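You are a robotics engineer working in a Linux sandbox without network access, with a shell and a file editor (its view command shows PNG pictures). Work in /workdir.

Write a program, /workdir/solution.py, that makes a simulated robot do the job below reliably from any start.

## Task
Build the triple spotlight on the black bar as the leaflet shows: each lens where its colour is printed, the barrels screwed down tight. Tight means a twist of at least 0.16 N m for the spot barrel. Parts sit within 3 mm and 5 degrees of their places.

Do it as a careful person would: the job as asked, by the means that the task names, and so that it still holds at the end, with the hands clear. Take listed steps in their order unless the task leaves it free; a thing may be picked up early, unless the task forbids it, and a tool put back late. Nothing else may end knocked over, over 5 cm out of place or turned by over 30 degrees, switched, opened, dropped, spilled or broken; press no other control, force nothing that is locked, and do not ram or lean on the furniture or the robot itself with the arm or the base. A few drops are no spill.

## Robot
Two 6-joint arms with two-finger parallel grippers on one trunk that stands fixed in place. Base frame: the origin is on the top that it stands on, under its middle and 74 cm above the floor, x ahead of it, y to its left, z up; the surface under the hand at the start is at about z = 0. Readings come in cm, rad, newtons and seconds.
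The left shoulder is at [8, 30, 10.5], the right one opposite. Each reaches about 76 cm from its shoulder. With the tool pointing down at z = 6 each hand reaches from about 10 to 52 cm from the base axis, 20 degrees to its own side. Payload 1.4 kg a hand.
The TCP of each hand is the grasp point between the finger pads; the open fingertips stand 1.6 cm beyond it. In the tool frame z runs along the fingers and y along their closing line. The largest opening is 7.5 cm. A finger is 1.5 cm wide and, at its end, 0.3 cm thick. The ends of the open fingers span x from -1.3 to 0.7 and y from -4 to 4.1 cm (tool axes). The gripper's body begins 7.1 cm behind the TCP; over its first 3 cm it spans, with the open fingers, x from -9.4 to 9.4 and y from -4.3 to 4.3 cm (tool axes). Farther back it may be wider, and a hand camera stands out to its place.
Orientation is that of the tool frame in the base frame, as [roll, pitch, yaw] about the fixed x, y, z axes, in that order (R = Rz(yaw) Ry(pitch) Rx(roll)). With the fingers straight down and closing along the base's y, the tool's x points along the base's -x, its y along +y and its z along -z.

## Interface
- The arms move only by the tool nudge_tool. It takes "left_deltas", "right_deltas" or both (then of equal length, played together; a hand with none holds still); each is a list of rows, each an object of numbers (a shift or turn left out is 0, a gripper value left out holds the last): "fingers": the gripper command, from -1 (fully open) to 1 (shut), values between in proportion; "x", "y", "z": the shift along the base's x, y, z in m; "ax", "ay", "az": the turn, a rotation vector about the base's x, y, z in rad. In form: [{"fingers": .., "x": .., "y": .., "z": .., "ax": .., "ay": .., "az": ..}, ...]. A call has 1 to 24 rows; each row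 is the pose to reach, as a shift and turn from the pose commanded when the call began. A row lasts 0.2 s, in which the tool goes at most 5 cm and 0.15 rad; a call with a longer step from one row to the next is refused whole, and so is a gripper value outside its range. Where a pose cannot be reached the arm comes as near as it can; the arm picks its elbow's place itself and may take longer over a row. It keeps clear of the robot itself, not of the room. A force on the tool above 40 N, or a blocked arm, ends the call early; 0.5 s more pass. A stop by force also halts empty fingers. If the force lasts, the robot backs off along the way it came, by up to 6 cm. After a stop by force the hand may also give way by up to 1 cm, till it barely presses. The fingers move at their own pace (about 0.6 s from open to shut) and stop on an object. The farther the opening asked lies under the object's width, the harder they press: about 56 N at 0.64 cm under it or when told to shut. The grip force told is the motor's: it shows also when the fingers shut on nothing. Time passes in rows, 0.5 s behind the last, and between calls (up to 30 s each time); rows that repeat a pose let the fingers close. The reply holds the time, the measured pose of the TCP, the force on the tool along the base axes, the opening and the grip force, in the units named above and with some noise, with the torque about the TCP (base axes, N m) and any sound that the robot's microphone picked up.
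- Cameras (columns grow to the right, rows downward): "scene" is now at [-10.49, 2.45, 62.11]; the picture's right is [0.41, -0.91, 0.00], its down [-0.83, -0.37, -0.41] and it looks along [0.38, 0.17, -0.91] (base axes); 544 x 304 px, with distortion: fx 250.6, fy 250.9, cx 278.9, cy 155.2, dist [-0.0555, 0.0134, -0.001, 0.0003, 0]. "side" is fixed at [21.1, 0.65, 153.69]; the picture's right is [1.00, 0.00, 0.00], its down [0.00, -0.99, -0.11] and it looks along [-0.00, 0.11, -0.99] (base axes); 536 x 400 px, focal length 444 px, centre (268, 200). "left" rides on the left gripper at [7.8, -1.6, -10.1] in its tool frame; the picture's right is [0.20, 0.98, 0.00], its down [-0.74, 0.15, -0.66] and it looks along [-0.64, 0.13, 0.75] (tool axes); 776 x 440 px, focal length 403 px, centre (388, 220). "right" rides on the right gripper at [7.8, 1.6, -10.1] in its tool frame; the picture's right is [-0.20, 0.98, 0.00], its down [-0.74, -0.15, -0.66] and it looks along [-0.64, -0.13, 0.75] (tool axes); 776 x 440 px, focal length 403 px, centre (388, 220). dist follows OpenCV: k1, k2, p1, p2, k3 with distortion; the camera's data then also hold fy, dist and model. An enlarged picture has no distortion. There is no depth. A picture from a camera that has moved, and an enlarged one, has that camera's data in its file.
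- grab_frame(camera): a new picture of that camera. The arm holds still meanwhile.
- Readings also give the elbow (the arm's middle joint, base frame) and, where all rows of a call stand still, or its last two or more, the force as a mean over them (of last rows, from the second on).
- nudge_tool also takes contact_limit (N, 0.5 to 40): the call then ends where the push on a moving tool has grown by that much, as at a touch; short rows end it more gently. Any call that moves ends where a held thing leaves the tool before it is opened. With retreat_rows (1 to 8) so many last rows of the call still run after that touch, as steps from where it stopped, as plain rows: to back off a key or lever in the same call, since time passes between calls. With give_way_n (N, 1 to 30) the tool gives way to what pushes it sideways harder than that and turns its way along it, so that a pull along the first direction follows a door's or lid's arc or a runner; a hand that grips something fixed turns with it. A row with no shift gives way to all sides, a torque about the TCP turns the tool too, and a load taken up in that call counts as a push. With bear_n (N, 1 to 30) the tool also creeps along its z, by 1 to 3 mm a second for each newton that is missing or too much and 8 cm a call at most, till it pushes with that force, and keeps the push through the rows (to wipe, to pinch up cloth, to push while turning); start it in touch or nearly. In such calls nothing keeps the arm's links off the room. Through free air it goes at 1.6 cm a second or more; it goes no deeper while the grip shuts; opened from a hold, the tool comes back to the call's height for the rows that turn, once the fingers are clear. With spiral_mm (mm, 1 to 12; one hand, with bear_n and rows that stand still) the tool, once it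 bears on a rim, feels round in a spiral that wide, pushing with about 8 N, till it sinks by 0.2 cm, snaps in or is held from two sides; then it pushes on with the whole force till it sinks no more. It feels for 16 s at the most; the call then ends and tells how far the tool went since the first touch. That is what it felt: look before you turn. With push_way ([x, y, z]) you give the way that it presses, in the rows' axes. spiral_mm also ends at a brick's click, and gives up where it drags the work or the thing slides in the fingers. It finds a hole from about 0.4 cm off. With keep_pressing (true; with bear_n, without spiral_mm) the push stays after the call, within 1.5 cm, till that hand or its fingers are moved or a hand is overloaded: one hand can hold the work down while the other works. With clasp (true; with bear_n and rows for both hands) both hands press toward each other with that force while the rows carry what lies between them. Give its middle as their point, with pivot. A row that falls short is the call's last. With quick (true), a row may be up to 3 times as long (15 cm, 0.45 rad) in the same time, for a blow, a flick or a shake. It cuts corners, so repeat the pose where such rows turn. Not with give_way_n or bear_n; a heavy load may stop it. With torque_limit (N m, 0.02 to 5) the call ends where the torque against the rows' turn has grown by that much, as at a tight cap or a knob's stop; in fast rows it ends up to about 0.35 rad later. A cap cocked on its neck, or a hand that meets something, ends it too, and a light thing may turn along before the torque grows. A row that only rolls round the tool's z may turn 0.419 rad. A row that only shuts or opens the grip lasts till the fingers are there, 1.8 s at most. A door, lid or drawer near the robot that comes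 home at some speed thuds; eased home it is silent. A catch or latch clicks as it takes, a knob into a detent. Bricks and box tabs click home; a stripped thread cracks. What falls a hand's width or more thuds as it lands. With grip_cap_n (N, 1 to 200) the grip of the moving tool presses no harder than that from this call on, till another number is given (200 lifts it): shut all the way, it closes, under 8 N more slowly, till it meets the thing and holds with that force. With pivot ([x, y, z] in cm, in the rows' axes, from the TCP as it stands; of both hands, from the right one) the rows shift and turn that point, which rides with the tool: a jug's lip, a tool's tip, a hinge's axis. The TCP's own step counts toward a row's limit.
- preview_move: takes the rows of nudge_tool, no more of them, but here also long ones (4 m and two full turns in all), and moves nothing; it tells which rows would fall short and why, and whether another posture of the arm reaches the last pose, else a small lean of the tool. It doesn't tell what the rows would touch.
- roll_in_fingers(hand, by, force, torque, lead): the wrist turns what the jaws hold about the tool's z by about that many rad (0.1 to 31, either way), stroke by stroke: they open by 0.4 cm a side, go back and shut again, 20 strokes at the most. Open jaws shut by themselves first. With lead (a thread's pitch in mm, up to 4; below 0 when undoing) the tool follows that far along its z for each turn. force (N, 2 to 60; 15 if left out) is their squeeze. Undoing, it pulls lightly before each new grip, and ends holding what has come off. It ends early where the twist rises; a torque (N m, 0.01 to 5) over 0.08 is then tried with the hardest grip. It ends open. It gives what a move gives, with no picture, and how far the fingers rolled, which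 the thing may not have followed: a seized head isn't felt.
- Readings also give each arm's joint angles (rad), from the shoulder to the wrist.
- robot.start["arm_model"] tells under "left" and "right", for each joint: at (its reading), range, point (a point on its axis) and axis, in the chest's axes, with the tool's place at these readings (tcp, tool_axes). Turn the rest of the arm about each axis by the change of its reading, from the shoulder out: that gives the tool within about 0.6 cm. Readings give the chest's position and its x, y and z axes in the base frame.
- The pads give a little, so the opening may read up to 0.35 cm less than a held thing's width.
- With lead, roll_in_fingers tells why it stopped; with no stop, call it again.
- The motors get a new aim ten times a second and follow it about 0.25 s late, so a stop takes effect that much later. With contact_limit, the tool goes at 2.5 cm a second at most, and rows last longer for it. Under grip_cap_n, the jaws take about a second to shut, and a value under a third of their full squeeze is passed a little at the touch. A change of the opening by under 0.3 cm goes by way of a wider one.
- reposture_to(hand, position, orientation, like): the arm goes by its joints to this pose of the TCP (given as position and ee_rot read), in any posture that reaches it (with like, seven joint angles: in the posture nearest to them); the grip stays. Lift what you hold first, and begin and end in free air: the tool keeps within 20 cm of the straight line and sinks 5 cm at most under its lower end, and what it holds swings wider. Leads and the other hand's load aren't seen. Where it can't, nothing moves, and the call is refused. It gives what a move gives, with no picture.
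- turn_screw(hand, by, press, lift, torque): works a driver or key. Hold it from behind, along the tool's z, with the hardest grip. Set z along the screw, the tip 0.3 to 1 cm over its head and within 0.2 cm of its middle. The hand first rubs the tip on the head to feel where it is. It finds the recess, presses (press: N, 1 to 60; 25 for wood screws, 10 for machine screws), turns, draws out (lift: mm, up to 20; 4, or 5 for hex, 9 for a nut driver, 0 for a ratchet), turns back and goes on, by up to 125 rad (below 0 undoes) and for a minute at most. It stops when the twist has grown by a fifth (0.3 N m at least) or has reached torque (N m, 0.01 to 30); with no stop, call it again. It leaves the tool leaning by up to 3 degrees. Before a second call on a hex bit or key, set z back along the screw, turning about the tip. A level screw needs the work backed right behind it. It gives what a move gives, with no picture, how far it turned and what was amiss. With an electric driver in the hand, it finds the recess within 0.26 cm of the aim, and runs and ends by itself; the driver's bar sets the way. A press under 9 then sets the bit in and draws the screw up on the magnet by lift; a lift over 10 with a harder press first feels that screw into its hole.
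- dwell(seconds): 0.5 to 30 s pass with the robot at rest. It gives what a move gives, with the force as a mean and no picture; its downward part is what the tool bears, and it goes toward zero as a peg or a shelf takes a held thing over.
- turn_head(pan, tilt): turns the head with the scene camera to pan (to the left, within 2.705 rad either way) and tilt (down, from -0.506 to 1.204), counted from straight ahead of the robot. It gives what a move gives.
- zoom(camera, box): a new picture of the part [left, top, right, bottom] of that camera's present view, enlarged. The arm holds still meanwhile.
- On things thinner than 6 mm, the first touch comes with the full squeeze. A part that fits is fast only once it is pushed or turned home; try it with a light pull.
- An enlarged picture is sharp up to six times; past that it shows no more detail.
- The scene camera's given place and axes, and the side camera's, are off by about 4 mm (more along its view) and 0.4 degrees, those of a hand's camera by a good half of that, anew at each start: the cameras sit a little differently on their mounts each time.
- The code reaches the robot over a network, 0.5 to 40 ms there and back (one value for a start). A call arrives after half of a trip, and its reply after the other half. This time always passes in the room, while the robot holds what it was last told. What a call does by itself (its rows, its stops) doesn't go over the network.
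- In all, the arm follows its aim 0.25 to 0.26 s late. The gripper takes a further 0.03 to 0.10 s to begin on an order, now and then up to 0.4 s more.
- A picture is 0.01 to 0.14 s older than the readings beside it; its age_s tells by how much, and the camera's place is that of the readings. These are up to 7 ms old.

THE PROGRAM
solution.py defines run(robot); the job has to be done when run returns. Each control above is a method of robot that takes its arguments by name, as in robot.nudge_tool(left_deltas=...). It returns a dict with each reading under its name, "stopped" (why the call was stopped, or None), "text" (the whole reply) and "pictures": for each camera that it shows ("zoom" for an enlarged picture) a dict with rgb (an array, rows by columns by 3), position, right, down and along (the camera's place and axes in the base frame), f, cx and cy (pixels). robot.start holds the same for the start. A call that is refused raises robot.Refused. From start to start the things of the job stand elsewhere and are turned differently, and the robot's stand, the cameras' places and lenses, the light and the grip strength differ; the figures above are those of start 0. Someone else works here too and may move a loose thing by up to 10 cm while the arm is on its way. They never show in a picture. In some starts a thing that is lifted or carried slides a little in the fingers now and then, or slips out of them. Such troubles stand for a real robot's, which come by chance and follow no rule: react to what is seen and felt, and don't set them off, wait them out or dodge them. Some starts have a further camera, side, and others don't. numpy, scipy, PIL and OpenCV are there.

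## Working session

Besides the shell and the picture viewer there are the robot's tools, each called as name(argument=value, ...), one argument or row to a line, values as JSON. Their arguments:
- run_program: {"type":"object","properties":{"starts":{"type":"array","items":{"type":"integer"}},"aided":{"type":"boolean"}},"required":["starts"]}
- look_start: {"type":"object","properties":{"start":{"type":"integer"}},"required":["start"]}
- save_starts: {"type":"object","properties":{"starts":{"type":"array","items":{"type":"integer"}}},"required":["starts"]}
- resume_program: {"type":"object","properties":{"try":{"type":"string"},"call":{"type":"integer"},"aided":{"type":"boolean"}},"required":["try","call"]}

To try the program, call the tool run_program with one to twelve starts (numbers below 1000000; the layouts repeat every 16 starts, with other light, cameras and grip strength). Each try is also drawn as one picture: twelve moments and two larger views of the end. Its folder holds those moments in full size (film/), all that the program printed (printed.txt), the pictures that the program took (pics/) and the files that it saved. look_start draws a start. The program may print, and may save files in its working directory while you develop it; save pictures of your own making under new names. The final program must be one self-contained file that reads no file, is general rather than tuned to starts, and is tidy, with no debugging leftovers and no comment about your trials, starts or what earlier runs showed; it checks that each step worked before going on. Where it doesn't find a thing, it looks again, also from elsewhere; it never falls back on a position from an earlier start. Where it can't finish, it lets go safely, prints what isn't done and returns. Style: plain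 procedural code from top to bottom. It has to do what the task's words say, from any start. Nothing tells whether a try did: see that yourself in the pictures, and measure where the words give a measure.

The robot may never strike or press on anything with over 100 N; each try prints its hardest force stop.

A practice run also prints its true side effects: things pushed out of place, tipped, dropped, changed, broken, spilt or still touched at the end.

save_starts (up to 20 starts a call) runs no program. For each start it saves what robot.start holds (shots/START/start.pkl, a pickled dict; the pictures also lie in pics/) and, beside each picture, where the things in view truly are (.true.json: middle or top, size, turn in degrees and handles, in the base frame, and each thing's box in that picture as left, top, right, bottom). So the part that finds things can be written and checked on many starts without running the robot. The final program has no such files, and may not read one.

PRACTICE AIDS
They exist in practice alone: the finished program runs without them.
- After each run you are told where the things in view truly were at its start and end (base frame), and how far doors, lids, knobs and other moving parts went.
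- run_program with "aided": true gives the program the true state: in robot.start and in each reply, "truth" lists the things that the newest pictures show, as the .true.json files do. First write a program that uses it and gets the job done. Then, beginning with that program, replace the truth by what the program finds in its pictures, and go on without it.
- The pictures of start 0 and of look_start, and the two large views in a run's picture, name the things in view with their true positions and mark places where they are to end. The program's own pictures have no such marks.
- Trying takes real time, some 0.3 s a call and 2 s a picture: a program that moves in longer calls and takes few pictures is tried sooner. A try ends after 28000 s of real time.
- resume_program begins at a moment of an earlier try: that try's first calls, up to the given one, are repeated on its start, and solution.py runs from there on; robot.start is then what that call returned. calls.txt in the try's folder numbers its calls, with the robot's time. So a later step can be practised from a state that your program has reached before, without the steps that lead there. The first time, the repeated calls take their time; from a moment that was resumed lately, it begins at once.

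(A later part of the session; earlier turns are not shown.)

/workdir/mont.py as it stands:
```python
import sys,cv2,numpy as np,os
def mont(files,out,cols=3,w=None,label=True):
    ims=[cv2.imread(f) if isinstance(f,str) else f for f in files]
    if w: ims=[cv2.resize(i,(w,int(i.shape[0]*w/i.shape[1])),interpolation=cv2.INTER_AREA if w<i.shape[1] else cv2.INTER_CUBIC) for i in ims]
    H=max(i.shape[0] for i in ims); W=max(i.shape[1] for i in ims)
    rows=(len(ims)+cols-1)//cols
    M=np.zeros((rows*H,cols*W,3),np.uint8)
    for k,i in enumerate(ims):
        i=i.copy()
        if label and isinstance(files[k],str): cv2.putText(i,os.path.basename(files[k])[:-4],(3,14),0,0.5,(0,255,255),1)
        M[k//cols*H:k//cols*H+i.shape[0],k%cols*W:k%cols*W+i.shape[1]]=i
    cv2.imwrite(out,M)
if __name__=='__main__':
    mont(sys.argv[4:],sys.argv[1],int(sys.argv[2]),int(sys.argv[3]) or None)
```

run_program(
  starts=[49,50,51,52,53,54,57,58,59,61,62,63],
  aided=true,
)

```text
start 49: the program ran to its end; ended at 1553 s after 908 calls; force stops 0; side effects: none; picture: runs/022_start49/film.png
truly, at the start (base frame, cm): ceiling bar middle [26.9, -1.8, 1.7], turned -92.0 degrees; heat sink middle [39.0, 4.7, 1.8], turned -116.0 degrees; led module middle [45.0, 37.8, 0.6], turned -84.0 degrees; reflector cup middle [37.6, -11.0, 1.2], turned 57.0 degrees; amber lens middle [35.5, -49.4, 0.6], turned 76.0 degrees; heat sink middle [50.0, 16.0, 1.8], turned 132.0 degrees; led module middle [17.6, 18.9, 0.6], turned 16.0 degrees; reflector cup middle [35.8, 42.3, 1.2], turned -127.0 degrees; white lens middle [15.2, -38.7, 0.6], turned 10.0 degrees; heat sink middle [23.4, 33.8, 1.8], turned -26.0 degrees; led module middle [16.8, -3.7, 0.6], turned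 50.0 degrees; reflector cup middle [34.1, 25.6, 1.2], turned 116.0 degrees; blue lens middle [35.2, -24.4, 0.6], turned 4.0 degrees; spot barrel middle [48.6, -55.5, 3.5], turned -153.0 degrees; spot barrel middle [5.7, -51.2, 3.5], turned -179.0 degrees; spot barrel middle [37.1, -38.3, 3.5], turned 122.0 degrees
truly, at the end (base frame, cm): ceiling bar middle [26.9, -1.8, 1.7], turned -93.0 degrees; heat sink middle [26.4, -11.7, 4.2], turned 87.0 degrees; led module middle [27.4, 8.2, 5.8], turned -92.0 degrees; reflector cup middle [26.3, -11.8, 7.1], turned 56.0 degrees; amber lens middle [27.4, 8.1, 8.4], turned -73.0 degrees; heat sink middle [27.3, 8.2, 4.2], turned -92.0 degrees; led module middle [26.8, -1.7, 5.8], turned 87.0 degrees; reflector cup middle [26.8, -1.7, 7.1], turned 173.0 degrees; white lens middle [26.8, -1.7, 8.4], turned 39.0 degrees; heat sink middle [26.9, -1.8, 4.2], turned -93.0 degrees; led module middle [26.4, -11.8, 5.8], turned -92.0 degrees; reflector cup middle [27.4, 8.1, 7.1], turned 96.0 degrees; blue lens middle [26.3, -11.9, 8.4], turned 27.0 degrees; spot barrel middle [27.3, 8.2, 5.9], turned -94.0 degrees; spot barrel middle [26.9, -1.8, 5.9], turned 89.0 degrees; spot barrel middle [26.4, -11.8, 5.9], turned 144.0 degrees
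Looking again, as a sink slipped out of the left hand.
Looking again, as a barrel does not show on the bar.
Looking again, as a barrel does not show on the bar.
Looking again, as a barrel does not show on the bar.
The spotlight is built and its barrels are tight.

start 50: the program ran to its end; ended at 1503 s after 910 calls; force stops 0; side effects: none; picture: runs/022_start50/film.png
truly, at the start (base frame, cm): ceiling bar middle [38.9, 0.9, 1.7], turned 67.0 degrees; heat sink middle [25.1, 34.8, 1.8], turned 173.0 degrees; led module middle [46.4, 41.6, 0.6], turned 156.0 degrees; reflector cup middle [34.5, 47.2, 1.2], turned 93.0 degrees; amber lens middle [29.7, -25.5, 0.6], turned 163.0 degrees; heat sink middle [17.9, 34.4, 1.8], turned 153.0 degrees; led module middle [35.0, 39.6, 0.6], turned -14.0 degrees; reflector cup middle [34.7, 25.2, 1.2], turned -96.0 degrees; white lens middle [21.5, -24.6, 0.6], turned 24.0 degrees; heat sink middle [26.1, 43.4, 1.8], turned -49.0 degrees; led module middle [17.1, 16.7, 0.6], turned -167.0 degrees; reflector cup middle [43.5, 22.8, 1.2], turned 164.0 degrees; blue lens middle [45.2, -23.4, 0.6], turned 59.0 degrees; spot barrel middle [41.3, -31.1, 3.5], turned 173.0 degrees; spot barrel middle [14.9, -12.3, 3.5], turned 96.0 degrees; spot barrel middle [47.1, -47.6, 3.5], turned -21.0 degrees
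truly, at the end (base frame, cm): ceiling bar middle [38.9, 0.9, 1.7], turned 67.0 degrees; led module middle [38.9, 1.0, 5.8], turned 67.0 degrees; reflector cup middle [42.7, 10.0, 7.1], turned -52.0 degrees; amber lens middle [35.0, -8.3, 8.4], turned 147.0 degrees; led module middle [42.7, 10.0, 5.8], turned -113.0 degrees; reflector cup middle [38.9, 1.0, 7.1], turned -21.0 degrees; white lens middle [38.8, 1.0, 8.4], turned 60.0 degrees; heat sink middle [35.0, -8.3, 4.2], turned -113.0 degrees; led module middle [35.0, -8.3, 5.8], turned -113.0 degrees; reflector cup middle [35.0, -8.3, 7.1], turned 156.0 degrees; blue lens middle [42.6, 10.0, 8.4], turned -176.0 degrees; spot barrel middle [38.9, 0.9, 5.9], turned -149.0 degrees; spot barrel middle [42.8, 10.1, 5.9], turned 166.0 degrees; spot barrel middle [35.0, -8.4, 5.9], turned -23.0 degrees; strip pack middle [21.5, 78.5, 0.8], turned 3.0 degrees
Looking again, as a sink slipped out of the left hand.
Looking again, as a barrel does not show on the bar.
Looking again, as a barrel does not show on the bar.
Looking again, as a barrel does not show on the bar.
Looking again, as a barrel does not show on the bar.
The spotlight is built and its barrels are tight.

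start 51: the program ran to its end; ended at 1562 s after 889 calls; force stops 0; side effects: none; picture: runs/022_start51/film.png
truly, at the start (base frame, cm): ceiling bar middle [31.8, -17.9, 1.7], turned -89.0 degrees; heat sink middle [6.5, -13.0, 1.8], turned -29.0 degrees; led module middle [24.5, 8.3, 0.6], turned 17.0 degrees; reflector cup middle [41.0, 29.8, 1.2], turned 169.0 degrees; amber lens middle [48.1, -49.0, 0.6], turned 98.0 degrees; heat sink middle [40.8, 7.0, 1.8], turned 167.0 degrees; led module middle [42.7, -11.9, 0.6], turned 92.0 degrees; reflector cup middle [51.6, 13.9, 1.2], turned -32.0 degrees; white lens middle [26.2, -40.3, 0.6], turned 80.0 degrees; heat sink middle [15.3, -4.2, 1.8], turned -92.0 degrees; led module middle [36.1, 13.8, 0.6], turned -61.0 degrees; reflector cup middle [29.5, 25.7, 1.2], turned -28.0 degrees; blue lens middle [41.1, -32.6, 0.6], turned 67.0 degrees; spot barrel middle [14.7, -16.7, 3.5], turned 77.0 degrees; spot barrel middle [13.1, -51.0, 3.5], turned -15.0 degrees; spot barrel middle [42.0, -22.2, 3.5], turned 15.0 degrees
truly, at the end (base frame, cm): ceiling bar middle [31.8, -18.0, 1.7], turned -89.0 degrees; heat sink middle [31.8, -18.0, 4.2], turned -89.0 degrees; led module middle [32.0, -28.0, 5.8], turned -89.0 degrees; reflector cup middle [32.1, -28.0, 7.1], turned 56.0 degrees; amber lens middle [31.5, -8.1, 8.4], turned -149.0 degrees; heat sink middle [31.7, -8.0, 4.2], turned -89.0 degrees; led module middle [31.9, -18.0, 5.8], turned 90.0 degrees; reflector cup middle [31.6, -8.1, 7.1], turned -70.0 degrees; white lens middle [31.8, -18.0, 8.4], turned 117.0 degrees; heat sink middle [32.0, -28.0, 4.2], turned -88.0 degrees; led module middle [31.6, -8.0, 5.8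], turned -89.0 degrees; reflector cup middle [31.8, -18.0, 7.1], turned -125.0 degrees; blue lens middle [32.0, -28.0, 8.4], turned 134.0 degrees; spot barrel middle [31.8, -18.0, 5.9], turned -5.0 degrees; spot barrel middle [32.0, -28.0, 5.9], turned 60.0 degrees; spot barrel middle [31.7, -8.0, 5.9], turned -56.0 degrees
Looking again, as a sink was lost from sight.
Looking again, as the bar is no longer where it was.
The spotlight is built and its barrels are tight.

start 52: the program ran to its end; ended at 1490 s after 833 calls; force stops 0; side effects: none; picture: runs/022_start52/film.png
truly, at the start (base frame, cm): ceiling bar middle [33.8, -17.4, 1.7], turned -93.0 degrees; heat sink middle [43.1, 11.0, 1.8], turned 95.0 degrees; led module middle [22.8, -2.5, 0.6], turned 17.0 degrees; reflector cup middle [20.1, -13.8, 1.2], turned -3.0 degrees; amber lens middle [34.7, -45.6, 0.6], turned -158.0 degrees; heat sink middle [49.8, 16.7, 1.8], turned -77.0 degrees; led module middle [5.4, 15.0, 0.6], turned 12.0 degrees; reflector cup middle [33.6, 22.3, 1.2], turned -114.0 degrees; white lens middle [52.2, -46.3, 0.6], turned 67.0 degrees; heat sink middle [35.8, 13.4, 1.8], turned 14.0 degrees; led module middle [41.1, 2.7, 0.6], turned -54.0 degrees; reflector cup middle [14.3, 13.7, 1.2], turned -157.0 degrees; blue lens middle [12.5, -16.5, 0.6], turned 86.0 degrees; spot barrel middle [45.7, -13.5, 3.5], turned 94.0 degrees; spot barrel middle [29.9, -58.6, 3.5], turned -1.0 degrees; spot barrel middle [44.5, -33.5, 3.5], turned -17.0 degrees
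truly, at the end (base frame, cm): ceiling bar middle [33.8, -17.4, 1.7], turned -93.0 degrees; heat sink middle [34.3, -7.4, 4.2], turned -93.0 degrees; led module middle [33.7, -17.5, 5.8], turned -94.0 degrees; reflector cup middle [33.2, -27.5, 7.1], turned -46.0 degrees; amber lens middle [34.3, -7.6, 8.4], turned -123.0 degrees; heat sink middle [33.2, -27.3, 4.2], turned 85.0 degrees; led module middle [34.3, -7.5, 5.8], turned -94.0 degrees; reflector cup middle [34.3, -7.5, 7.1], turned -137.0 degrees; white lens middle [33.7, -17.4, 8.4], turned 142.0 degrees; heat sink middle [33.8, -17.4, 4.2], turned 87.0 degrees; led module middle [33.2, -27.4, 5.8], turned -93.0 degrees; reflector cup middle [33.7, -17.5, 7.1], turned -165.0 degrees; blue lens middle [33.2, -27.5, 8.4], turned -10.0 degrees; spot barrel middle [33.8, -17.4, 5.9], turned 4.0 degrees; spot barrel middle [34.3, -7.4, 5.9], turned 59.0 degrees; spot barrel middle [33.2, -27.4, 5.9], turned -107.0 degrees
Looking again, as the bar is no longer where it was.
The spotlight is built and its barrels are tight.

start 53: the program ran to its end; ended at 1365 s after 789 calls; force stops 0; side effects: none; picture: runs/022_start53/film.png
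truly, at the start (base frame, cm): ceiling bar middle [31.0, -16.5, 1.7], turned -91.0 degrees; heat sink middle [41.6, -11.3, 1.8], turned -74.0 degrees; led module middle [45.4, -3.0, 0.6], turned -77.0 degrees; reflector cup middle [34.2, 11.7, 1.2], turned 152.0 degrees; amber lens middle [42.4, -28.2, 0.6], turned -45.0 degrees; heat sink middle [39.9, 23.4, 1.8], turned 8.0 degrees; led module middle [22.2, 4.1, 0.6], turned 103.0 degrees; reflector cup middle [13.1, -8.3, 1.2], turned 93.0 degrees; white lens middle [37.0, -39.2, 0.6], turned 144.0 degrees; heat sink middle [50.9, 16.4, 1.8], turned -23.0 degrees; led module middle [29.5, 3.0, 0.6], turned 11.0 degrees; reflector cup middle [30.4, 25.1, 1.2], turned -30.0 degrees; blue lens middle [24.3, -65.9, 0.6], turned -162.0 degrees; spot barrel middle [46.5, -43.1, 3.5], turned -155.0 degrees; spot barrel middle [35.7, -59.4, 3.5], turned 96.0 degrees; spot barrel middle [21.0, -40.3, 3.5], turned -104.0 degrees
truly, at the end (base frame, cm): ceiling bar middle [31.0, -16.5, 1.7], turned -91.0 degrees; heat sink middle [30.8, -26.5, 4.2], turned -91.0 degrees; led module middle [31.2, -6.4, 5.8], turned 88.0 degrees; reflector cup middle [30.9, -16.6, 7.1], turned 168.0 degrees; amber lens middle [31.2, -6.5, 8.4], turned -104.0 degrees; heat sink middle [31.3, -6.5, 4.2], turned 89.0 degrees; led module middle [31.0, -16.6, 5.8], turned 89.0 degrees; reflector cup middle [30.7, -26.4, 7.1], turned 25.0 degrees; white lens middle [30.9, -16.5, 8.4], turned -170.0 degrees; heat sink middle [31.1, -16.6, 4.2], turned -91.0 degrees; led module middle [30.7, -26.5, 5.8], turned -91.0 degrees; reflector cup middle [31.1, -6.5, 7.1], turned -56.0 degrees; blue lens middle [30.7, -26.5, 8.4], turned -73.0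 degrees; spot barrel middle [30.8, -26.5, 5.9], turned -127.0 degrees; spot barrel middle [31.3, -6.5, 5.9], turned 145.0 degrees; spot barrel middle [31.0, -16.5, 5.9], turned -51.0 degrees
Looking again, as the bar is no longer where it was.
Looking again, as a sink slipped out of the left hand.
The spotlight is built and its barrels are tight.

start 54: the program ran to its end; ended at 2029 s after 1283 calls; force stops 0; side effects: none; picture: runs/022_start54/film.png
truly, at the start (base frame, cm): ceiling bar middle [31.5, -6.5, 1.7], turned -90.0 degrees; heat sink middle [47.9, 29.6, 1.8], turned -146.0 degrees; led module middle [19.2, -13.1, 0.6], turned 128.0 degrees; amber lens middle [16.9, -22.1, 0.6], turned 2.0 degrees; heat sink middle [19.6, -3.9, 1.8], turned 161.0 degrees; led module middle [42.4, 1.0, 0.6], turned 0.0 degrees; reflector cup middle [27.8, 17.8, 1.2], turned -165.0 degrees; white lens middle [39.5, -40.6, 0.6], turned -40.0 degrees; heat sink middle [28.1, 25.4, 1.8], turned 160.0 degrees; led module middle [14.3, 15.2, 0.6], turned 17.0 degrees; reflector cup middle [16.6, 27.6, 1.2], turned -133.0 degrees; blue lens middle [30.1, -40.1, 0.6], turned -145.0 degrees; spot barrel middle [41.7, -9.9, 3.5], turned -107.0 degrees; spot barrel middle [32.3, -30.0, 3.5], turned -27.0 degrees; spot barrel middle [40.7, -27.4, 3.5], turned 1.0 degrees; supply carton middle [64.5, 39.5, 4.5], turned -93.0 degrees
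truly, at the end (base frame, cm): ceiling bar middle [31.5, -6.5, 1.7], turned -90.0 degrees; heat sink middle [31.5, -6.5, 4.2], turned 90.0 degrees; led module middle [31.5, -16.5, 5.8], turned 90.0 degrees; reflector cup middle [31.6, 3.5, 7.1], turned 84.0 degrees; amber lens middle [31.5, 3.5, 8.4], turned 85.0 degrees; heat sink middle [31.5, -16.5, 4.2], turned 89.0 degrees; led module middle [31.6, 3.6, 5.8], turned 89.0 degrees; reflector cup middle [31.5, -16.5, 7.1], turned 150.0 degrees; white lens middle [31.5, -6.5, 8.4], turned -79.0 degrees; heat sink middle [31.6, 3.6, 4.2], turned 90.0 degrees; led module middle [31.5, -6.6, 5.8], turned 92.0 degrees; reflector cup middle [31.5, -6.5, 7.1], turned 127.0 degrees; blue lens middle [31.4, -16.6, 8.4], turned -99.0 degrees; spot barrel middle [34.4, -47.9, 3.5], turned 145.0 degrees; spot barrel middle [31.5, -6.5, 6.4], turned -12.0 degrees; spot barrel middle [7.0, -56.1, 3.5], turned -36.0 degrees
Looking again, as the fingers missed a led.
Looking again, as a led slipped out of the right hand.
Looking again, as the fingers missed a cup.
Looking again, as a lens would not go into its seat.
Looking again, as the spot chosen for a lens is taken.
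Looking again, as the bar is no longer where it was.
Looking again, as the spot chosen for a lens is taken.
Looking again, as the bar is no longer where it was.
Looking again, as a barrel does not show on the bar.
Looking again, as the bar is no longer where it was.
Looking again, as the bar is no longer where it was.
Looking again, as the bar is no longer where it was.
Looking again, as the bar is no longer where it was.
Looking again, as the bar is no longer where it was.
Not done: barrel at seat 1, barrel at seat 2, barrel at seat 3, tightening at seat 1, tightening at seat 2, tightening at seat 3

start 57: the program ran to its end; ended at 2252 s after 1332 calls; force stops 1, the hardest at 40 N; side effects: none; picture: runs/022_start57/film.png
truly, at the start (base frame, cm): ceiling bar middle [33.2, 6.1, 1.7], turned 90.0 degrees; heat sink middle [13.3, 10.8, 1.8], turned -142.0 degrees; led module middle [42.4, 35.0, 0.6], turned -67.0 degrees; reflector cup middle [19.3, 19.5, 1.2], turned 18.0 degrees; amber lens middle [43.7, -11.9, 0.6], turned -137.0 degrees; heat sink middle [19.4, 52.1, 1.8], turned 160.0 degrees; led module middle [34.3, 46.4, 0.6], turned 169.0 degrees; reflector cup middle [19.3, 33.3, 1.2], turned -142.0 degrees; white lens middle [39.3, -46.7, 0.6], turned -99.0 degrees; heat sink middle [22.4, 7.5, 1.8], turned 4.0 degrees; led module middle [51.2, 41.2, 0.6], turned -107.0 degrees; reflector cup middle [63.0, 32.1, 1.2], turned 144.0 degrees; blue lens middle [20.9, -16.8, 0.6], turned 111.0 degrees; spot barrel middle [10.6, -4.4, 3.5], turned 28.0 degrees; spot barrel middle [44.6, -36.3, 3.5], turned -141.0 degrees; spot barrel middle [20.6, -41.0, 3.5], turned -60.0 degrees
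truly, at the end (base frame, cm): ceiling bar middle [33.2, 6.1, 1.7], turned 90.0 degrees; heat sink middle [33.2, 16.1, 4.2], turned -90.0 degrees; led module middle [33.1, 16.1, 5.8], turned -90.0 degrees; reflector cup middle [33.3, 6.0, 7.1], turned 20.0 degrees; amber lens middle [33.1, -3.9, 8.4], turned 77.0 degrees; heat sink middle [33.2, 6.1, 4.2], turned 90.0 degrees; led module middle [33.3, 6.0, 5.8], turned 89.0 degrees; reflector cup middle [8.2, 50.1, 1.2], turned -29.0 degrees; white lens middle [33.2, 6.0, 8.4], turned -142.0 degrees; heat sink middle [33.3, -3.9, 4.2], turned -90.0 degrees; led module middle [33.2, -4.0, 5.8], turned -90.0 degrees; reflector cup middle [33.2, -3.9, 7.1], turned 127.0 degrees; blue lens middle [33.1, 16.3, 7.0], turned -34.0 degrees; spot barrel middle [33.1, 16.1, 5.9], turned 109.0 degrees; spot barrel middle [33.2, 6.1, 5.9], turned -50.0 degrees; spot barrel middle [33.2, -3.9, 5.9], turned -5.0 degrees
Looking again, as a sink was lost from sight.
Looking again, as the fingers missed a led.
Looking again, as the bar is no longer where it was.
Looking again, as the bar is no longer where it was.
Looking again, as the bar is no longer where it was.
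Looking again, as the bar is no longer where it was.
Looking again, as the bar is no longer where it was.
Looking again, as the bar is no longer where it was.
Looking again, as the bar is no longer where it was.
The spotlight is built and its barrels are tight.

start 58: the program ran to its end; ended at 783 s after 655 calls; force stops 3, the hardest at 41 N; side effects: none; picture: runs/022_start58/film.png
truly, at the start (base frame, cm): ceiling bar middle [31.8, -4.7, 1.7], turned -92.0 degrees; heat sink middle [44.5, 38.1, 1.8], turned 170.0 degrees; led module middle [19.1, -5.1, 0.6], turned -11.0 degrees; reflector cup middle [37.1, 17.7, 1.2], turned -121.0 degrees; amber lens middle [31.6, -60.3, 0.6], turned 20.0 degrees; heat sink middle [53.7, 14.2, 1.8], turned 73.0 degrees; led module middle [9.4, 16.5, 0.6], turned -68.0 degrees; reflector cup middle [45.0, -3.3, 1.2], turned -80.0 degrees; white lens middle [16.1, -16.3, 0.6], turned 14.0 degrees; heat sink middle [50.6, 30.8, 1.8], turned -46.0 degrees; led module middle [12.2, 39.2, 0.6], turned 126.0 degrees; reflector cup middle [21.8, 27.8, 1.2], turned -132.0 degrees; blue lens middle [33.7, -38.2, 0.6], turned -63.0 degrees; spot barrel middle [43.8, -28.0, 3.5], turned -62.0 degrees; spot barrel middle [40.8, -58.4, 3.5], turned 1.0 degrees; spot barrel middle [42.3, -18.6, 3.5], turned -152.0 degrees
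truly, at the end (base frame, cm): ceiling bar middle [31.8, -4.7, 1.7], turned -92.0 degrees; heat sink middle [32.1, 5.3, 4.2], turned 87.0 degrees; led module middle [31.3, -14.6, 5.8], turned -93.0 degrees; reflector cup middle [37.1, 17.7, 1.2], turned -121.0 degrees; amber lens middle [31.6, -60.3, 0.6], turned 20.0 degrees; heat sink middle [31.3, -14.7, 4.2], turned 88.0 degrees; led module middle [32.2, 5.3, 5.8], turned -93.0 degrees; reflector cup middle [45.0, -3.3, 1.2], turned -80.0 degrees; white lens middle [16.1, -16.3, 0.6], turned 14.0 degrees; heat sink middle [31.7, -4.7, 4.2], turned -92.0 degrees; led module middle [12.2, 39.2, 0.6], turned 126.0 degrees; reflector cup middle [21.8, 27.8, 1.2], turned -132.0 degrees; blue lens middle [33.7, -38.2, 0.6], turned -63.0 degrees; spot barrel middle [37.2, -25.3, 3.5], turned -68.0 degrees; spot barrel middle [40.8, -58.4, 3.5], turned 1.0 degrees; spot barrel middle [42.3, -18.6, 3.5], turned -152.0 degrees
Looking again, as the bar is no longer where it was.
Looking again, as the fingers missed a led.
Looking again, as the left arm was stopped: stopped in row 12 (left hand): the force on the tool passed its limit at 41 N (the readings are from after the stop) (hand on the robot's body); the commanded pose is now the measured one.
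Looking again, as the left arm was stopped: stopped in row 12 (left hand): the force on the tool passed its limit at 41 N (the readings are from after the stop) (hand on the robot's body); the commanded pose is now the measured one.
Looking again, as the left arm was stopped: stopped in row 12 (left hand): the force on the tool passed its limit at 40 N (the readings are from after the stop) (hand on the robot's body); the commanded pose is now the measured one.
Looking again, as the fingers missed a led.
Looking again, as the fingers missed a led.
Looking again, as the fingers missed a led.
Looking again, as the fingers missed a led.
Looking again, as the fingers missed a led.
Looking again, as the fingers missed a led.
Not done: led at seat 2, cup at seat 1, cup at seat 2, cup at seat 3, lens at seat 1, lens at seat 2, lens at seat 3, barrel at seat 1, barrel at seat 2, barrel at seat 3, tightening at seat 1, tightening at seat 2, tightening at seat 3

start 59: the program ran to its end; ended at 1093 s after 744 calls; force stops 0; side effects: none; picture: runs/022_start59/film.png
truly, at the start (base frame, cm): ceiling bar middle [22.4, -11.0, 1.7], turned -83.0 degrees; heat sink middle [35.5, -0.7, 1.8], turned 163.0 degrees; led module middle [11.0, 12.1, 0.6], turned 126.0 degrees; reflector cup middle [10.3, 4.2, 1.2], turned 125.0 degrees; amber lens middle [0.9, -19.5, 0.6], turned 1.0 degrees; heat sink middle [-4.1, 22.2, 1.8], turned -32.0 degrees; reflector cup middle [31.5, 11.9, 1.2], turned -84.0 degrees; white lens middle [25.5, -52.9, 0.6], turned 24.0 degrees; heat sink middle [26.9, 34.4, 1.8], turned -130.0 degrees; led module middle [28.5, 24.2, 0.6], turned 96.0 degrees; reflector cup middle [22.7, 17.2, 1.2], turned 36.0 degrees; blue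 lens middle [36.3, -15.7, 0.6], turned 91.0 degrees; spot barrel middle [35.1, -28.3, 3.5], turned 31.0 degrees; spot barrel middle [41.6, -48.4, 3.5], turned 31.0 degrees; spot barrel middle [8.7, -44.8, 3.5], turned -135.0 degrees; supply carton middle [54.5, 39.5, 4.5], turned -93.0 degrees
truly, at the end (base frame, cm): ceiling bar middle [22.4, -11.0, 1.7], turned -83.0 degrees; heat sink middle [23.6, -21.0, 4.2], turned 97.0 degrees; led module middle [23.7, -21.1, 5.8], turned 96.0 degrees; reflector cup middle [22.3, -11.1, 7.1], turned 94.0 degrees; amber lens middle [0.9, -19.5, 0.6], turned 1.0 degrees; heat sink middle [21.1, -1.1, 4.2], turned -83.0 degrees; reflector cup middle [18.8, -53.6, 1.2], turned 150.0 degrees; white lens middle [22.4, -11.2, 8.4], turned 99.0 degrees; heat sink middle [22.4, -11.0, 4.2], turned 97.0 degrees; led module middle [21.2, -1.0, 5.8], turned 98.0 degrees; reflector cup middle [21.2, -0.9, 7.1], turned 34.0 degrees; blue lens middle [23.6, -21.1, 7.0], turned 15.0 degrees; spot barrel middle [35.1, -28.3, 3.5], turned 31.0 degrees; spot barrel middle [41.6, -48.4, 3.5], turned 31.0 degrees; spot barrel middle [8.7, -44.8, 3.5], turned -135.0 degrees; supply carton middle [54.5, 39.5, 4.5], turned -93.0 degrees
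Looking again, as a cup was lost from sight.
Looking again, as a lens does not sit as it should.
Looking again, as a lens is no longer where it was.
Looking again, as a lens is no longer where it was.
Looking again, as a lens is no longer where it was.
Looking again, as a lens is no longer where it was.
Looking again, as a lens is no longer where it was.
Looking again, as a lens is no longer where it was.
Not done: lens at seat 3, barrel at seat 1, barrel at seat 2, barrel at seat 3, tightening at seat 1, tightening at seat 2, tightening at seat 3

start 61: the program crashed; ended at 798 s after 462 calls; force stops 0; side effects: none; picture: runs/022_start61/film.png
truly, at the start (base frame, cm): ceiling bar middle [33.6, -18.8, 1.7], turned -90.0 degrees; heat sink middle [32.4, 15.2, 1.8], turned 96.0 degrees; led module middle [43.1, -7.5, 0.6], turned -139.0 degrees; reflector cup middle [17.6, 23.8, 1.2], turned 13.0 degrees; amber lens middle [14.7, -34.3, 0.6], turned -80.0 degrees; heat sink middle [38.9, 5.3, 1.8], turned 22.0 degrees; led module middle [22.1, -12.4, 0.6], turned -109.0 degrees; reflector cup middle [23.1, -3.5, 1.2], turned -87.0 degrees; white lens middle [24.2, -55.3, 0.6], turned -115.0 degrees; heat sink middle [12.5, 8.7, 1.8], turned 82.0 degrees; led module middle [51.7, 13.3, 0.6], turned -2.0 degrees; reflector cup middle [32.8, 23.3, 1.2], turned 28.0 degrees; blue lens middle [37.7, -56.9, 0.6], turned -100.0 degrees; spot barrel middle [35.4, -42.6, 3.5], turned 51.0 degrees; spot barrel middle [15.2, -49.5, 3.5], turned -87.0 degrees; spot barrel middle [43.6, -25.6, 3.5], turned -91.0 degrees
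truly, at the end (base frame, cm): ceiling bar middle [33.6, -18.8, 1.7], turned -90.0 degrees; heat sink middle [33.6, -8.8, 4.2], turned 90.0 degrees; led module middle [33.6, -28.7, 5.8], turned -90.0 degrees; reflector cup middle [33.6, -8.9, 7.1], turned 178.0 degrees; amber lens middle [14.7, -34.3, 0.6], turned -80.0 degrees; heat sink middle [33.6, -28.8, 4.2], turned 90.0 degrees; led module middle [33.7, -18.9, 5.8], turned -90.0 degrees; reflector cup middle [33.5, -28.7, 7.1], turned -147.0 degrees; white lens middle [24.2, -55.3, 0.6], turned -115.0 degrees; heat sink middle [33.7, -18.8, 4.2], turned 90.0 degrees; led module middle [33.6, -8.8, 5.8], turned -90.0 degrees; reflector cup middle [33.7, -18.9, 7.1], turned -18.0 degrees; blue lens middle [37.7, -56.9, 0.6], turned -100.0 degrees; spot barrel middle [35.4, -42.6, 3.5], turned 51.0 degrees; spot barrel middle [15.2, -49.5, 3.5], turned -87.0 degrees; spot barrel middle [43.6, -25.6, 3.5], turned -91.0 degrees
Looking again, as a sink was lost from sight.
Looking again, as a cup does not show on the bar.
Traceback (most recent call last):
  File "solution.py", line 1652, in run
    try: _run0(robot)
         ~~~~~^^^^^^^
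  File "solution.py", line 1555, in run
    if next_step(robot, world, kind):
       ~~~~~~~~~^^^^^^^^^^^^^^^^^^^^
  File "solution.py", line 1495, in next_step
    move = choose_move(world, kind, things, HANDS)
  File "solution.py", line 984, in choose_move
    move = min(plan, key=lambda move: move["cost"])
ValueError: min() iterable argument is empty

start 62: the program ran to its end; ended at 555 s after 384 calls; force stops 0; side effects: none; picture: runs/022_start62/film.png
truly, at the start (base frame, cm): ceiling bar middle [29.6, -17.1, 1.7], turned 91.0 degrees; heat sink middle [43.8, -1.7, 1.8], turned -177.0 degrees; led module middle [10.5, 3.7, 0.6], turned 29.0 degrees; reflector cup middle [32.0, 14.1, 1.2], turned -135.0 degrees; amber lens middle [26.9, -41.4, 0.6], turned 139.0 degrees; heat sink middle [44.4, 37.8, 1.8], turned -109.0 degrees; led module middle [24.7, 9.0, 0.6], turned -97.0 degrees; reflector cup middle [46.3, 26.9, 1.2], turned 150.0 degrees; white lens middle [48.0, -44.7, 0.6], turned 157.0 degrees; heat sink middle [36.6, 28.6, 1.8], turned -134.0 degrees; led module middle [16.9, 16.6, 0.6], turned 58.0 degrees; reflector cup middle [21.2, 30.4, 1.2], turned -21.0 degrees; blue lens middle [21.6, -54.1, 0.6], turned -10.0 degrees; spot barrel middle [44.7, -54.4, 3.5], turned -21.0 degrees; spot barrel middle [53.7, -34.9, 3.5], turned 1.0 degrees; spot barrel middle [6.9, -14.2, 3.5], turned -48.0 degrees
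truly, at the end (base frame, cm): ceiling bar middle [29.6, -17.1, 1.7], turned 90.0 degrees; heat sink middle [29.6, -17.0, 4.2], turned -90.0 degrees; led module middle [10.5, 3.7, 0.6], turned 29.0 degrees; reflector cup middle [32.0, 14.1, 1.2], turned -135.0 degrees; amber lens middle [26.9, -41.4, 0.6], turned 139.0 degrees; heat sink middle [29.6, -7.1, 4.2], turned 90.0 degrees; led module middle [29.6, -17.0, 5.8], turned -90.0 degrees; reflector cup middle [46.3, 26.9, 1.2], turned 150.0 degrees; white lens middle [48.0, -44.7, 0.6], turned 157.0 degrees; heat sink middle [29.8, -27.1, 4.2], turned 89.0 degrees; led module middle [16.9, 16.6, 0.6], turned 58.0 degrees; reflector cup middle [21.2, 30.4, 1.2], turned -21.0 degrees; blue lens middle [21.6, -54.1, 0.6], turned -10.0 degrees; spot barrel middle [44.7, -54.4, 3.5], turned -21.0 degrees; spot barrel middle [53.7, -34.9, 3.5], turned 1.0 degrees; spot barrel middle [6.9, -14.2, 3.5], turned -48.0 degrees
Looking again, as a led is no longer where it was.
Looking again, as a led is no longer where it was.
Looking again, as a led is no longer where it was.
Looking again, as a led is no longer where it was.
Looking again, as a led is no longer where it was.
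Looking again, as a led is no longer where it was.
Not done: led at seat 1, led at seat 3, cup at seat 1, cup at seat 2, cup at seat 3, lens at seat 1, lens at seat 2, lens at seat 3, barrel at seat 1, barrel at seat 2, barrel at seat 3, tightening at seat 1, tightening at seat 2, tightening at seat 3

start 63: the program ran to its end; ended at 283 s after 243 calls; force stops 0; side effects: none; picture: runs/022_start63/film.png
truly, at the start (base frame, cm): ceiling bar middle [32.0, -8.4, 1.7], turned -89.0 degrees; heat sink middle [29.4, 27.4, 1.8], turned -66.0 degrees; led module middle [38.6, 20.4, 0.6], turned 11.0 degrees; reflector cup middle [38.0, 32.7, 1.2], turned -120.0 degrees; amber lens middle [15.8, -47.6, 0.6], turned 144.0 degrees; heat sink middle [12.9, -0.5, 1.8], turned -128.0 degrees; led module middle [47.0, -4.7, 0.6], turned -74.0 degrees; reflector cup middle [28.8, 41.7, 1.2], turned -16.0 degrees; white lens middle [19.5, -24.2, 0.6], turned -80.0 degrees; heat sink middle [47.3, 29.8, 1.8], turned -165.0 degrees; led module middle [27.9, 13.4, 0.6], turned 141.0 degrees; reflector cup middle [47.2, 41.2, 1.2], turned 157.0 degrees; blue lens middle [43.7, -22.9, 0.6], turned 123.0 degrees; spot barrel middle [32.3, -30.7, 3.5], turned 54.0 degrees; spot barrel middle [12.4, -15.3, 3.5], turned 1.0 degrees; spot barrel middle [42.2, -13.2, 3.5], turned 85.0 degrees
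truly, at the end (base frame, cm): ceiling bar middle [32.0, -8.4, 1.7], turned -89.0 degrees; heat sink middle [29.4, 27.4, 1.8], turned -66.0 degrees; led module middle [38.6, 20.4, 0.6], turned 11.0 degrees; reflector cup middle [38.0, 32.7, 1.2], turned -120.0 degrees; amber lens middle [15.8, -47.6, 0.6], turned 144.0 degrees; heat sink middle [12.9, -0.5, 1.8], turned -128.0 degrees; led module middle [47.0, -4.7, 0.6], turned -74.0 degrees; reflector cup middle [28.8, 41.7, 1.2], turned -16.0 degrees; white lens middle [19.5, -24.2, 0.6], turned -80.0 degrees; heat sink middle [47.3, 29.8, 1.8], turned -165.0 degrees; led module middle [27.9, 13.4, 0.6], turned 141.0 degrees; reflector cup middle [47.2, 41.2, 1.2], turned 157.0 degrees; blue lens middle [43.7, -22.9, 0.6], turned 123.0 degrees; spot barrel middle [32.3, -30.7, 3.5], turned 54.0 degrees; spot barrel middle [12.4, -15.3, 3.5], turned 1.0 degrees; spot barrel middle [42.2, -13.2, 3.5], turned 85.0 degrees
Looking again, as the colours on the bar could not be read.
Looking again, as the colours on the bar could not be read.
Looking again, as the colours on the bar could not be read.
Looking again, as the colours on the bar could not be read.
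Looking again, as the colours on the bar could not be read.
Looking again, as the colours on the bar could not be read.
Not done: sink at seat 1, sink at seat 2, sink at seat 3, led at seat 1, led at seat 2, led at seat 3, cup at seat 1, cup at seat 2, cup at seat 3, lens at seat 1, lens at seat 2, lens at seat 3, barrel at seat 1, barrel at seat 2, barrel at seat 3, tightening at seat 1, tightening at seat 2, tightening at seat 3
```

```bash
cd /workdir/runs; cat > ../dev/ctx.sh <<'EOF'
#!/bin/bash
# ctx.sh dir from to [width]
awk -v a=$2 -v b=$3 '$1>=a && $1<=b' /workdir/runs/$1/trace.txt | cut -c1-${4:-190}
EOF
chmod +x ../dev/ctx.sh; for s in 49 50 51 52 53 54 57 58 59 61 62 63; do echo "== $s $(tail -1 022_start$s/trace.txt)"; grep '!!' 022_start$s/trace.txt | awk '!s[$1]++' | cut -c1-150 | sed 's/  */ /g' | head -9; done
```

```text
== 49  908  end t=1553 real=2423
 120 !! mount a sink slipped out of the left hand []
 558 !! inspect a barrel does not show on the bar [bar 0.55,barrel 0.75,bar 0.49,bar 0.42]
 603 !! inspect a barrel does not show on the bar [bar 0.52,barrel 0.74,bar 0.38,bar 0.40]
 802 !! inspect a barrel does not show on the bar [bar 0.88,barrel 0.87,bar 0.00,bar 0.90,barrel 0.90,bar 0.00]
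== 50  910  end t=1503 real=2439
 48 !! pick_up a sink slipped out of the left hand []
 549 !! inspect a barrel does not show on the bar [bar 0.87,barrel 0.89,bar 0.00,bar 0.89,barrel 0.90,bar 0.00]
 581 !! inspect a barrel does not show on the bar [bar 0.84,barrel 0.86,bar 0.00,bar 0.85,barrel 0.86,bar 0.00]
 612 !! inspect a barrel does not show on the bar [bar 0.82,barrel 0.85,bar 0.00,bar 0.82,barrel 0.85,bar 0.00]
 645 !! inspect a barrel does not show on the bar [bar 0.83,barrel 0.83,bar 0.00,bar 0.84,barrel 0.84,bar 0.00]
== 51  889  end t=1562 real=2460
 73 !! pick_up a sink was lost from sight []
 443 !! measure the bar is no longer where it was [lens 0.82,bar 0.44,lens 0.82,bar 0.41]
== 52  833  end t=1490 real=2295
 350 !! measure the bar is no longer where it was [lens 0.86,bar 0.35,lens 0.89,bar 0.47]
== 53  789  end t=1364 real=2253
 111 !! measure the bar is no longer where it was [sink 0.77,bar 0.48,sink 0.78,bar 0.47]
 116 !! withdraw a sink slipped out of the left hand []
== 54 1283  end t=2028 real=3002
 173 !! pick_up the fingers missed a led []
 219 !! mount a led slipped out of the right hand []
 377 !! pick_up the fingers missed a cup []
 548 !! mount a lens would not go into its seat []
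 578 !! set_down the spot chosen for a lens is taken []
 628 !! measure the bar is no longer where it was [lens 0.78,bar 0.40,lens 0.78,bar 0.47]
 658 !! set_down the spot chosen for a lens is taken []
 707 !! measure the bar is no longer where it was [lens 0.85,bar 0.47,lens 0.85,bar 0.46]
 853 !! inspect a barrel does not show on the bar [bar 0.43,bar 0.41]
== 57 1332  end t=2252 real=3396
 162 !! pick_up a sink was lost from sight []
 309 !! pick_up the fingers missed a led []
 544 !! measure the bar is no longer where it was [lens 0.85,bar 0.48,lens 0.83,bar 0.47]
 647 !! measure the bar is no longer where it was [lens 0.83,bar 0.46,lens 0.84,bar 0.46]
 766 !! measure the bar is no longer where it was [barrel 0.72,bar 0.38,barrel 0.73,bar 0.41]
 815 !! measure the bar is no longer where it was [barrel 0.74,bar 0.45,barrel 0.76,bar 0.43]
 864 !! measure the bar is no longer where it was [barrel 0.74,bar 0.50,barrel 0.76,bar 0.49]
1117 !! measure the bar is no longer where it was [barrel 0.89,bar 0.36,barrel 0.89,bar 0.36]
1172 !! measure the bar is no longer where it was [barrel 0.73,bar 0.46,barrel 0.72,bar 0.42]
== 58  655  end t=783 real=1089
 121 !! measure the bar is no longer where it was [sink 0.79,bar 0.00,sink 0.71,bar 0.00]
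 241 !! pick_up the fingers missed a led []
 279 !! pick_up the left arm was stopped: stopped in row 12 (left hand): the force on the tool passed its limit at 41 N (the readings are from after
 318 !! pick_up the left arm was stopped: stopped in row 12 (left hand): the force on the tool passed its limit at 41 N (the readings are from after
 357 !! pick_up the left arm was stopped: stopped in row 12 (left hand): the force on the tool passed its limit at 40 N (the readings are from after
 430 !! pick_up the fingers missed a led []
 473 !! pick_up the fingers missed a led []
 516 !! pick_up the fingers missed a led []
 559 !! pick_up the fingers missed a led []
== 59  744  end t=1093 real=1710
 238 !! pick_up a cup was lost from sight []
 492 !! mount a lens does not sit as it should []
 569 !! approach a lens is no longer where it was []
 602 !! approach a lens is no longer where it was []
 635 !! approach a lens is no longer where it was []
 668 !! approach a lens is no longer where it was []
 701 !! approach a lens is no longer where it was []
 734 !! approach a lens is no longer where it was []
== 61  462  end t=798 real=1100
 113 !! pick_up a sink was lost from sight []
 378 !! inspect a cup does not show on the bar [bar 0.46,bar 0.50]
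== 62  384  end t=555 real=789
 208 !! approach a led is no longer where it was []
 242 !! approach a led is no longer where it was []
 275 !! approach a led is no longer where it was []
 308 !! approach a led is no longer where it was []
 341 !! approach a led is no longer where it was []
 374 !! approach a led is no longer where it was []
== 63  243  end t=283 real=377
 47 !! survey the colours on the bar could not be read [bar 0.89,bar 0.92,bar 0.99,bar 0.99]
 84 !! survey the colours on the bar could not be read [bar 0.89,bar 0.00,bar 0.98,bar 0.99]
 122 !! survey the colours on the bar could not be read [bar 0.88,bar 0.31,bar 0.98,bar 1.00]
 160 !! survey the colours on the bar could not be read [bar 0.89,bar 0.32,bar 0.98,bar 1.00]
 198 !! survey the colours on the bar could not be read [bar 0.88,bar 0.34,bar 0.98,bar 0.99]
 234 !! survey the colours on the bar could not be read [bar 0.88,bar 0.00,bar 0.98,bar 1.00]
```

```bash
cd /workdir/runs; ls 022_start49/pics | head -5; python3 ../mont.py /tmp/m.png 3 520 022_start49/o0557.jpg 022_start49/o0802.jpg 022_start50/o0549.jpg 022_start51/o0443.jpg 022_start52/o0350.jpg 022_start53/o0111.jpg 022_start54/o0628.jpg 022_start54/o0853.jpg 022_start57/o0544.jpg 022_start57/o0766.jpg 022_start58/o0121.jpg 022_start61/o0378.jpg
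```

```text
000_left.json
000_left.png
000_right.json
000_right.png
000_scene.json
```

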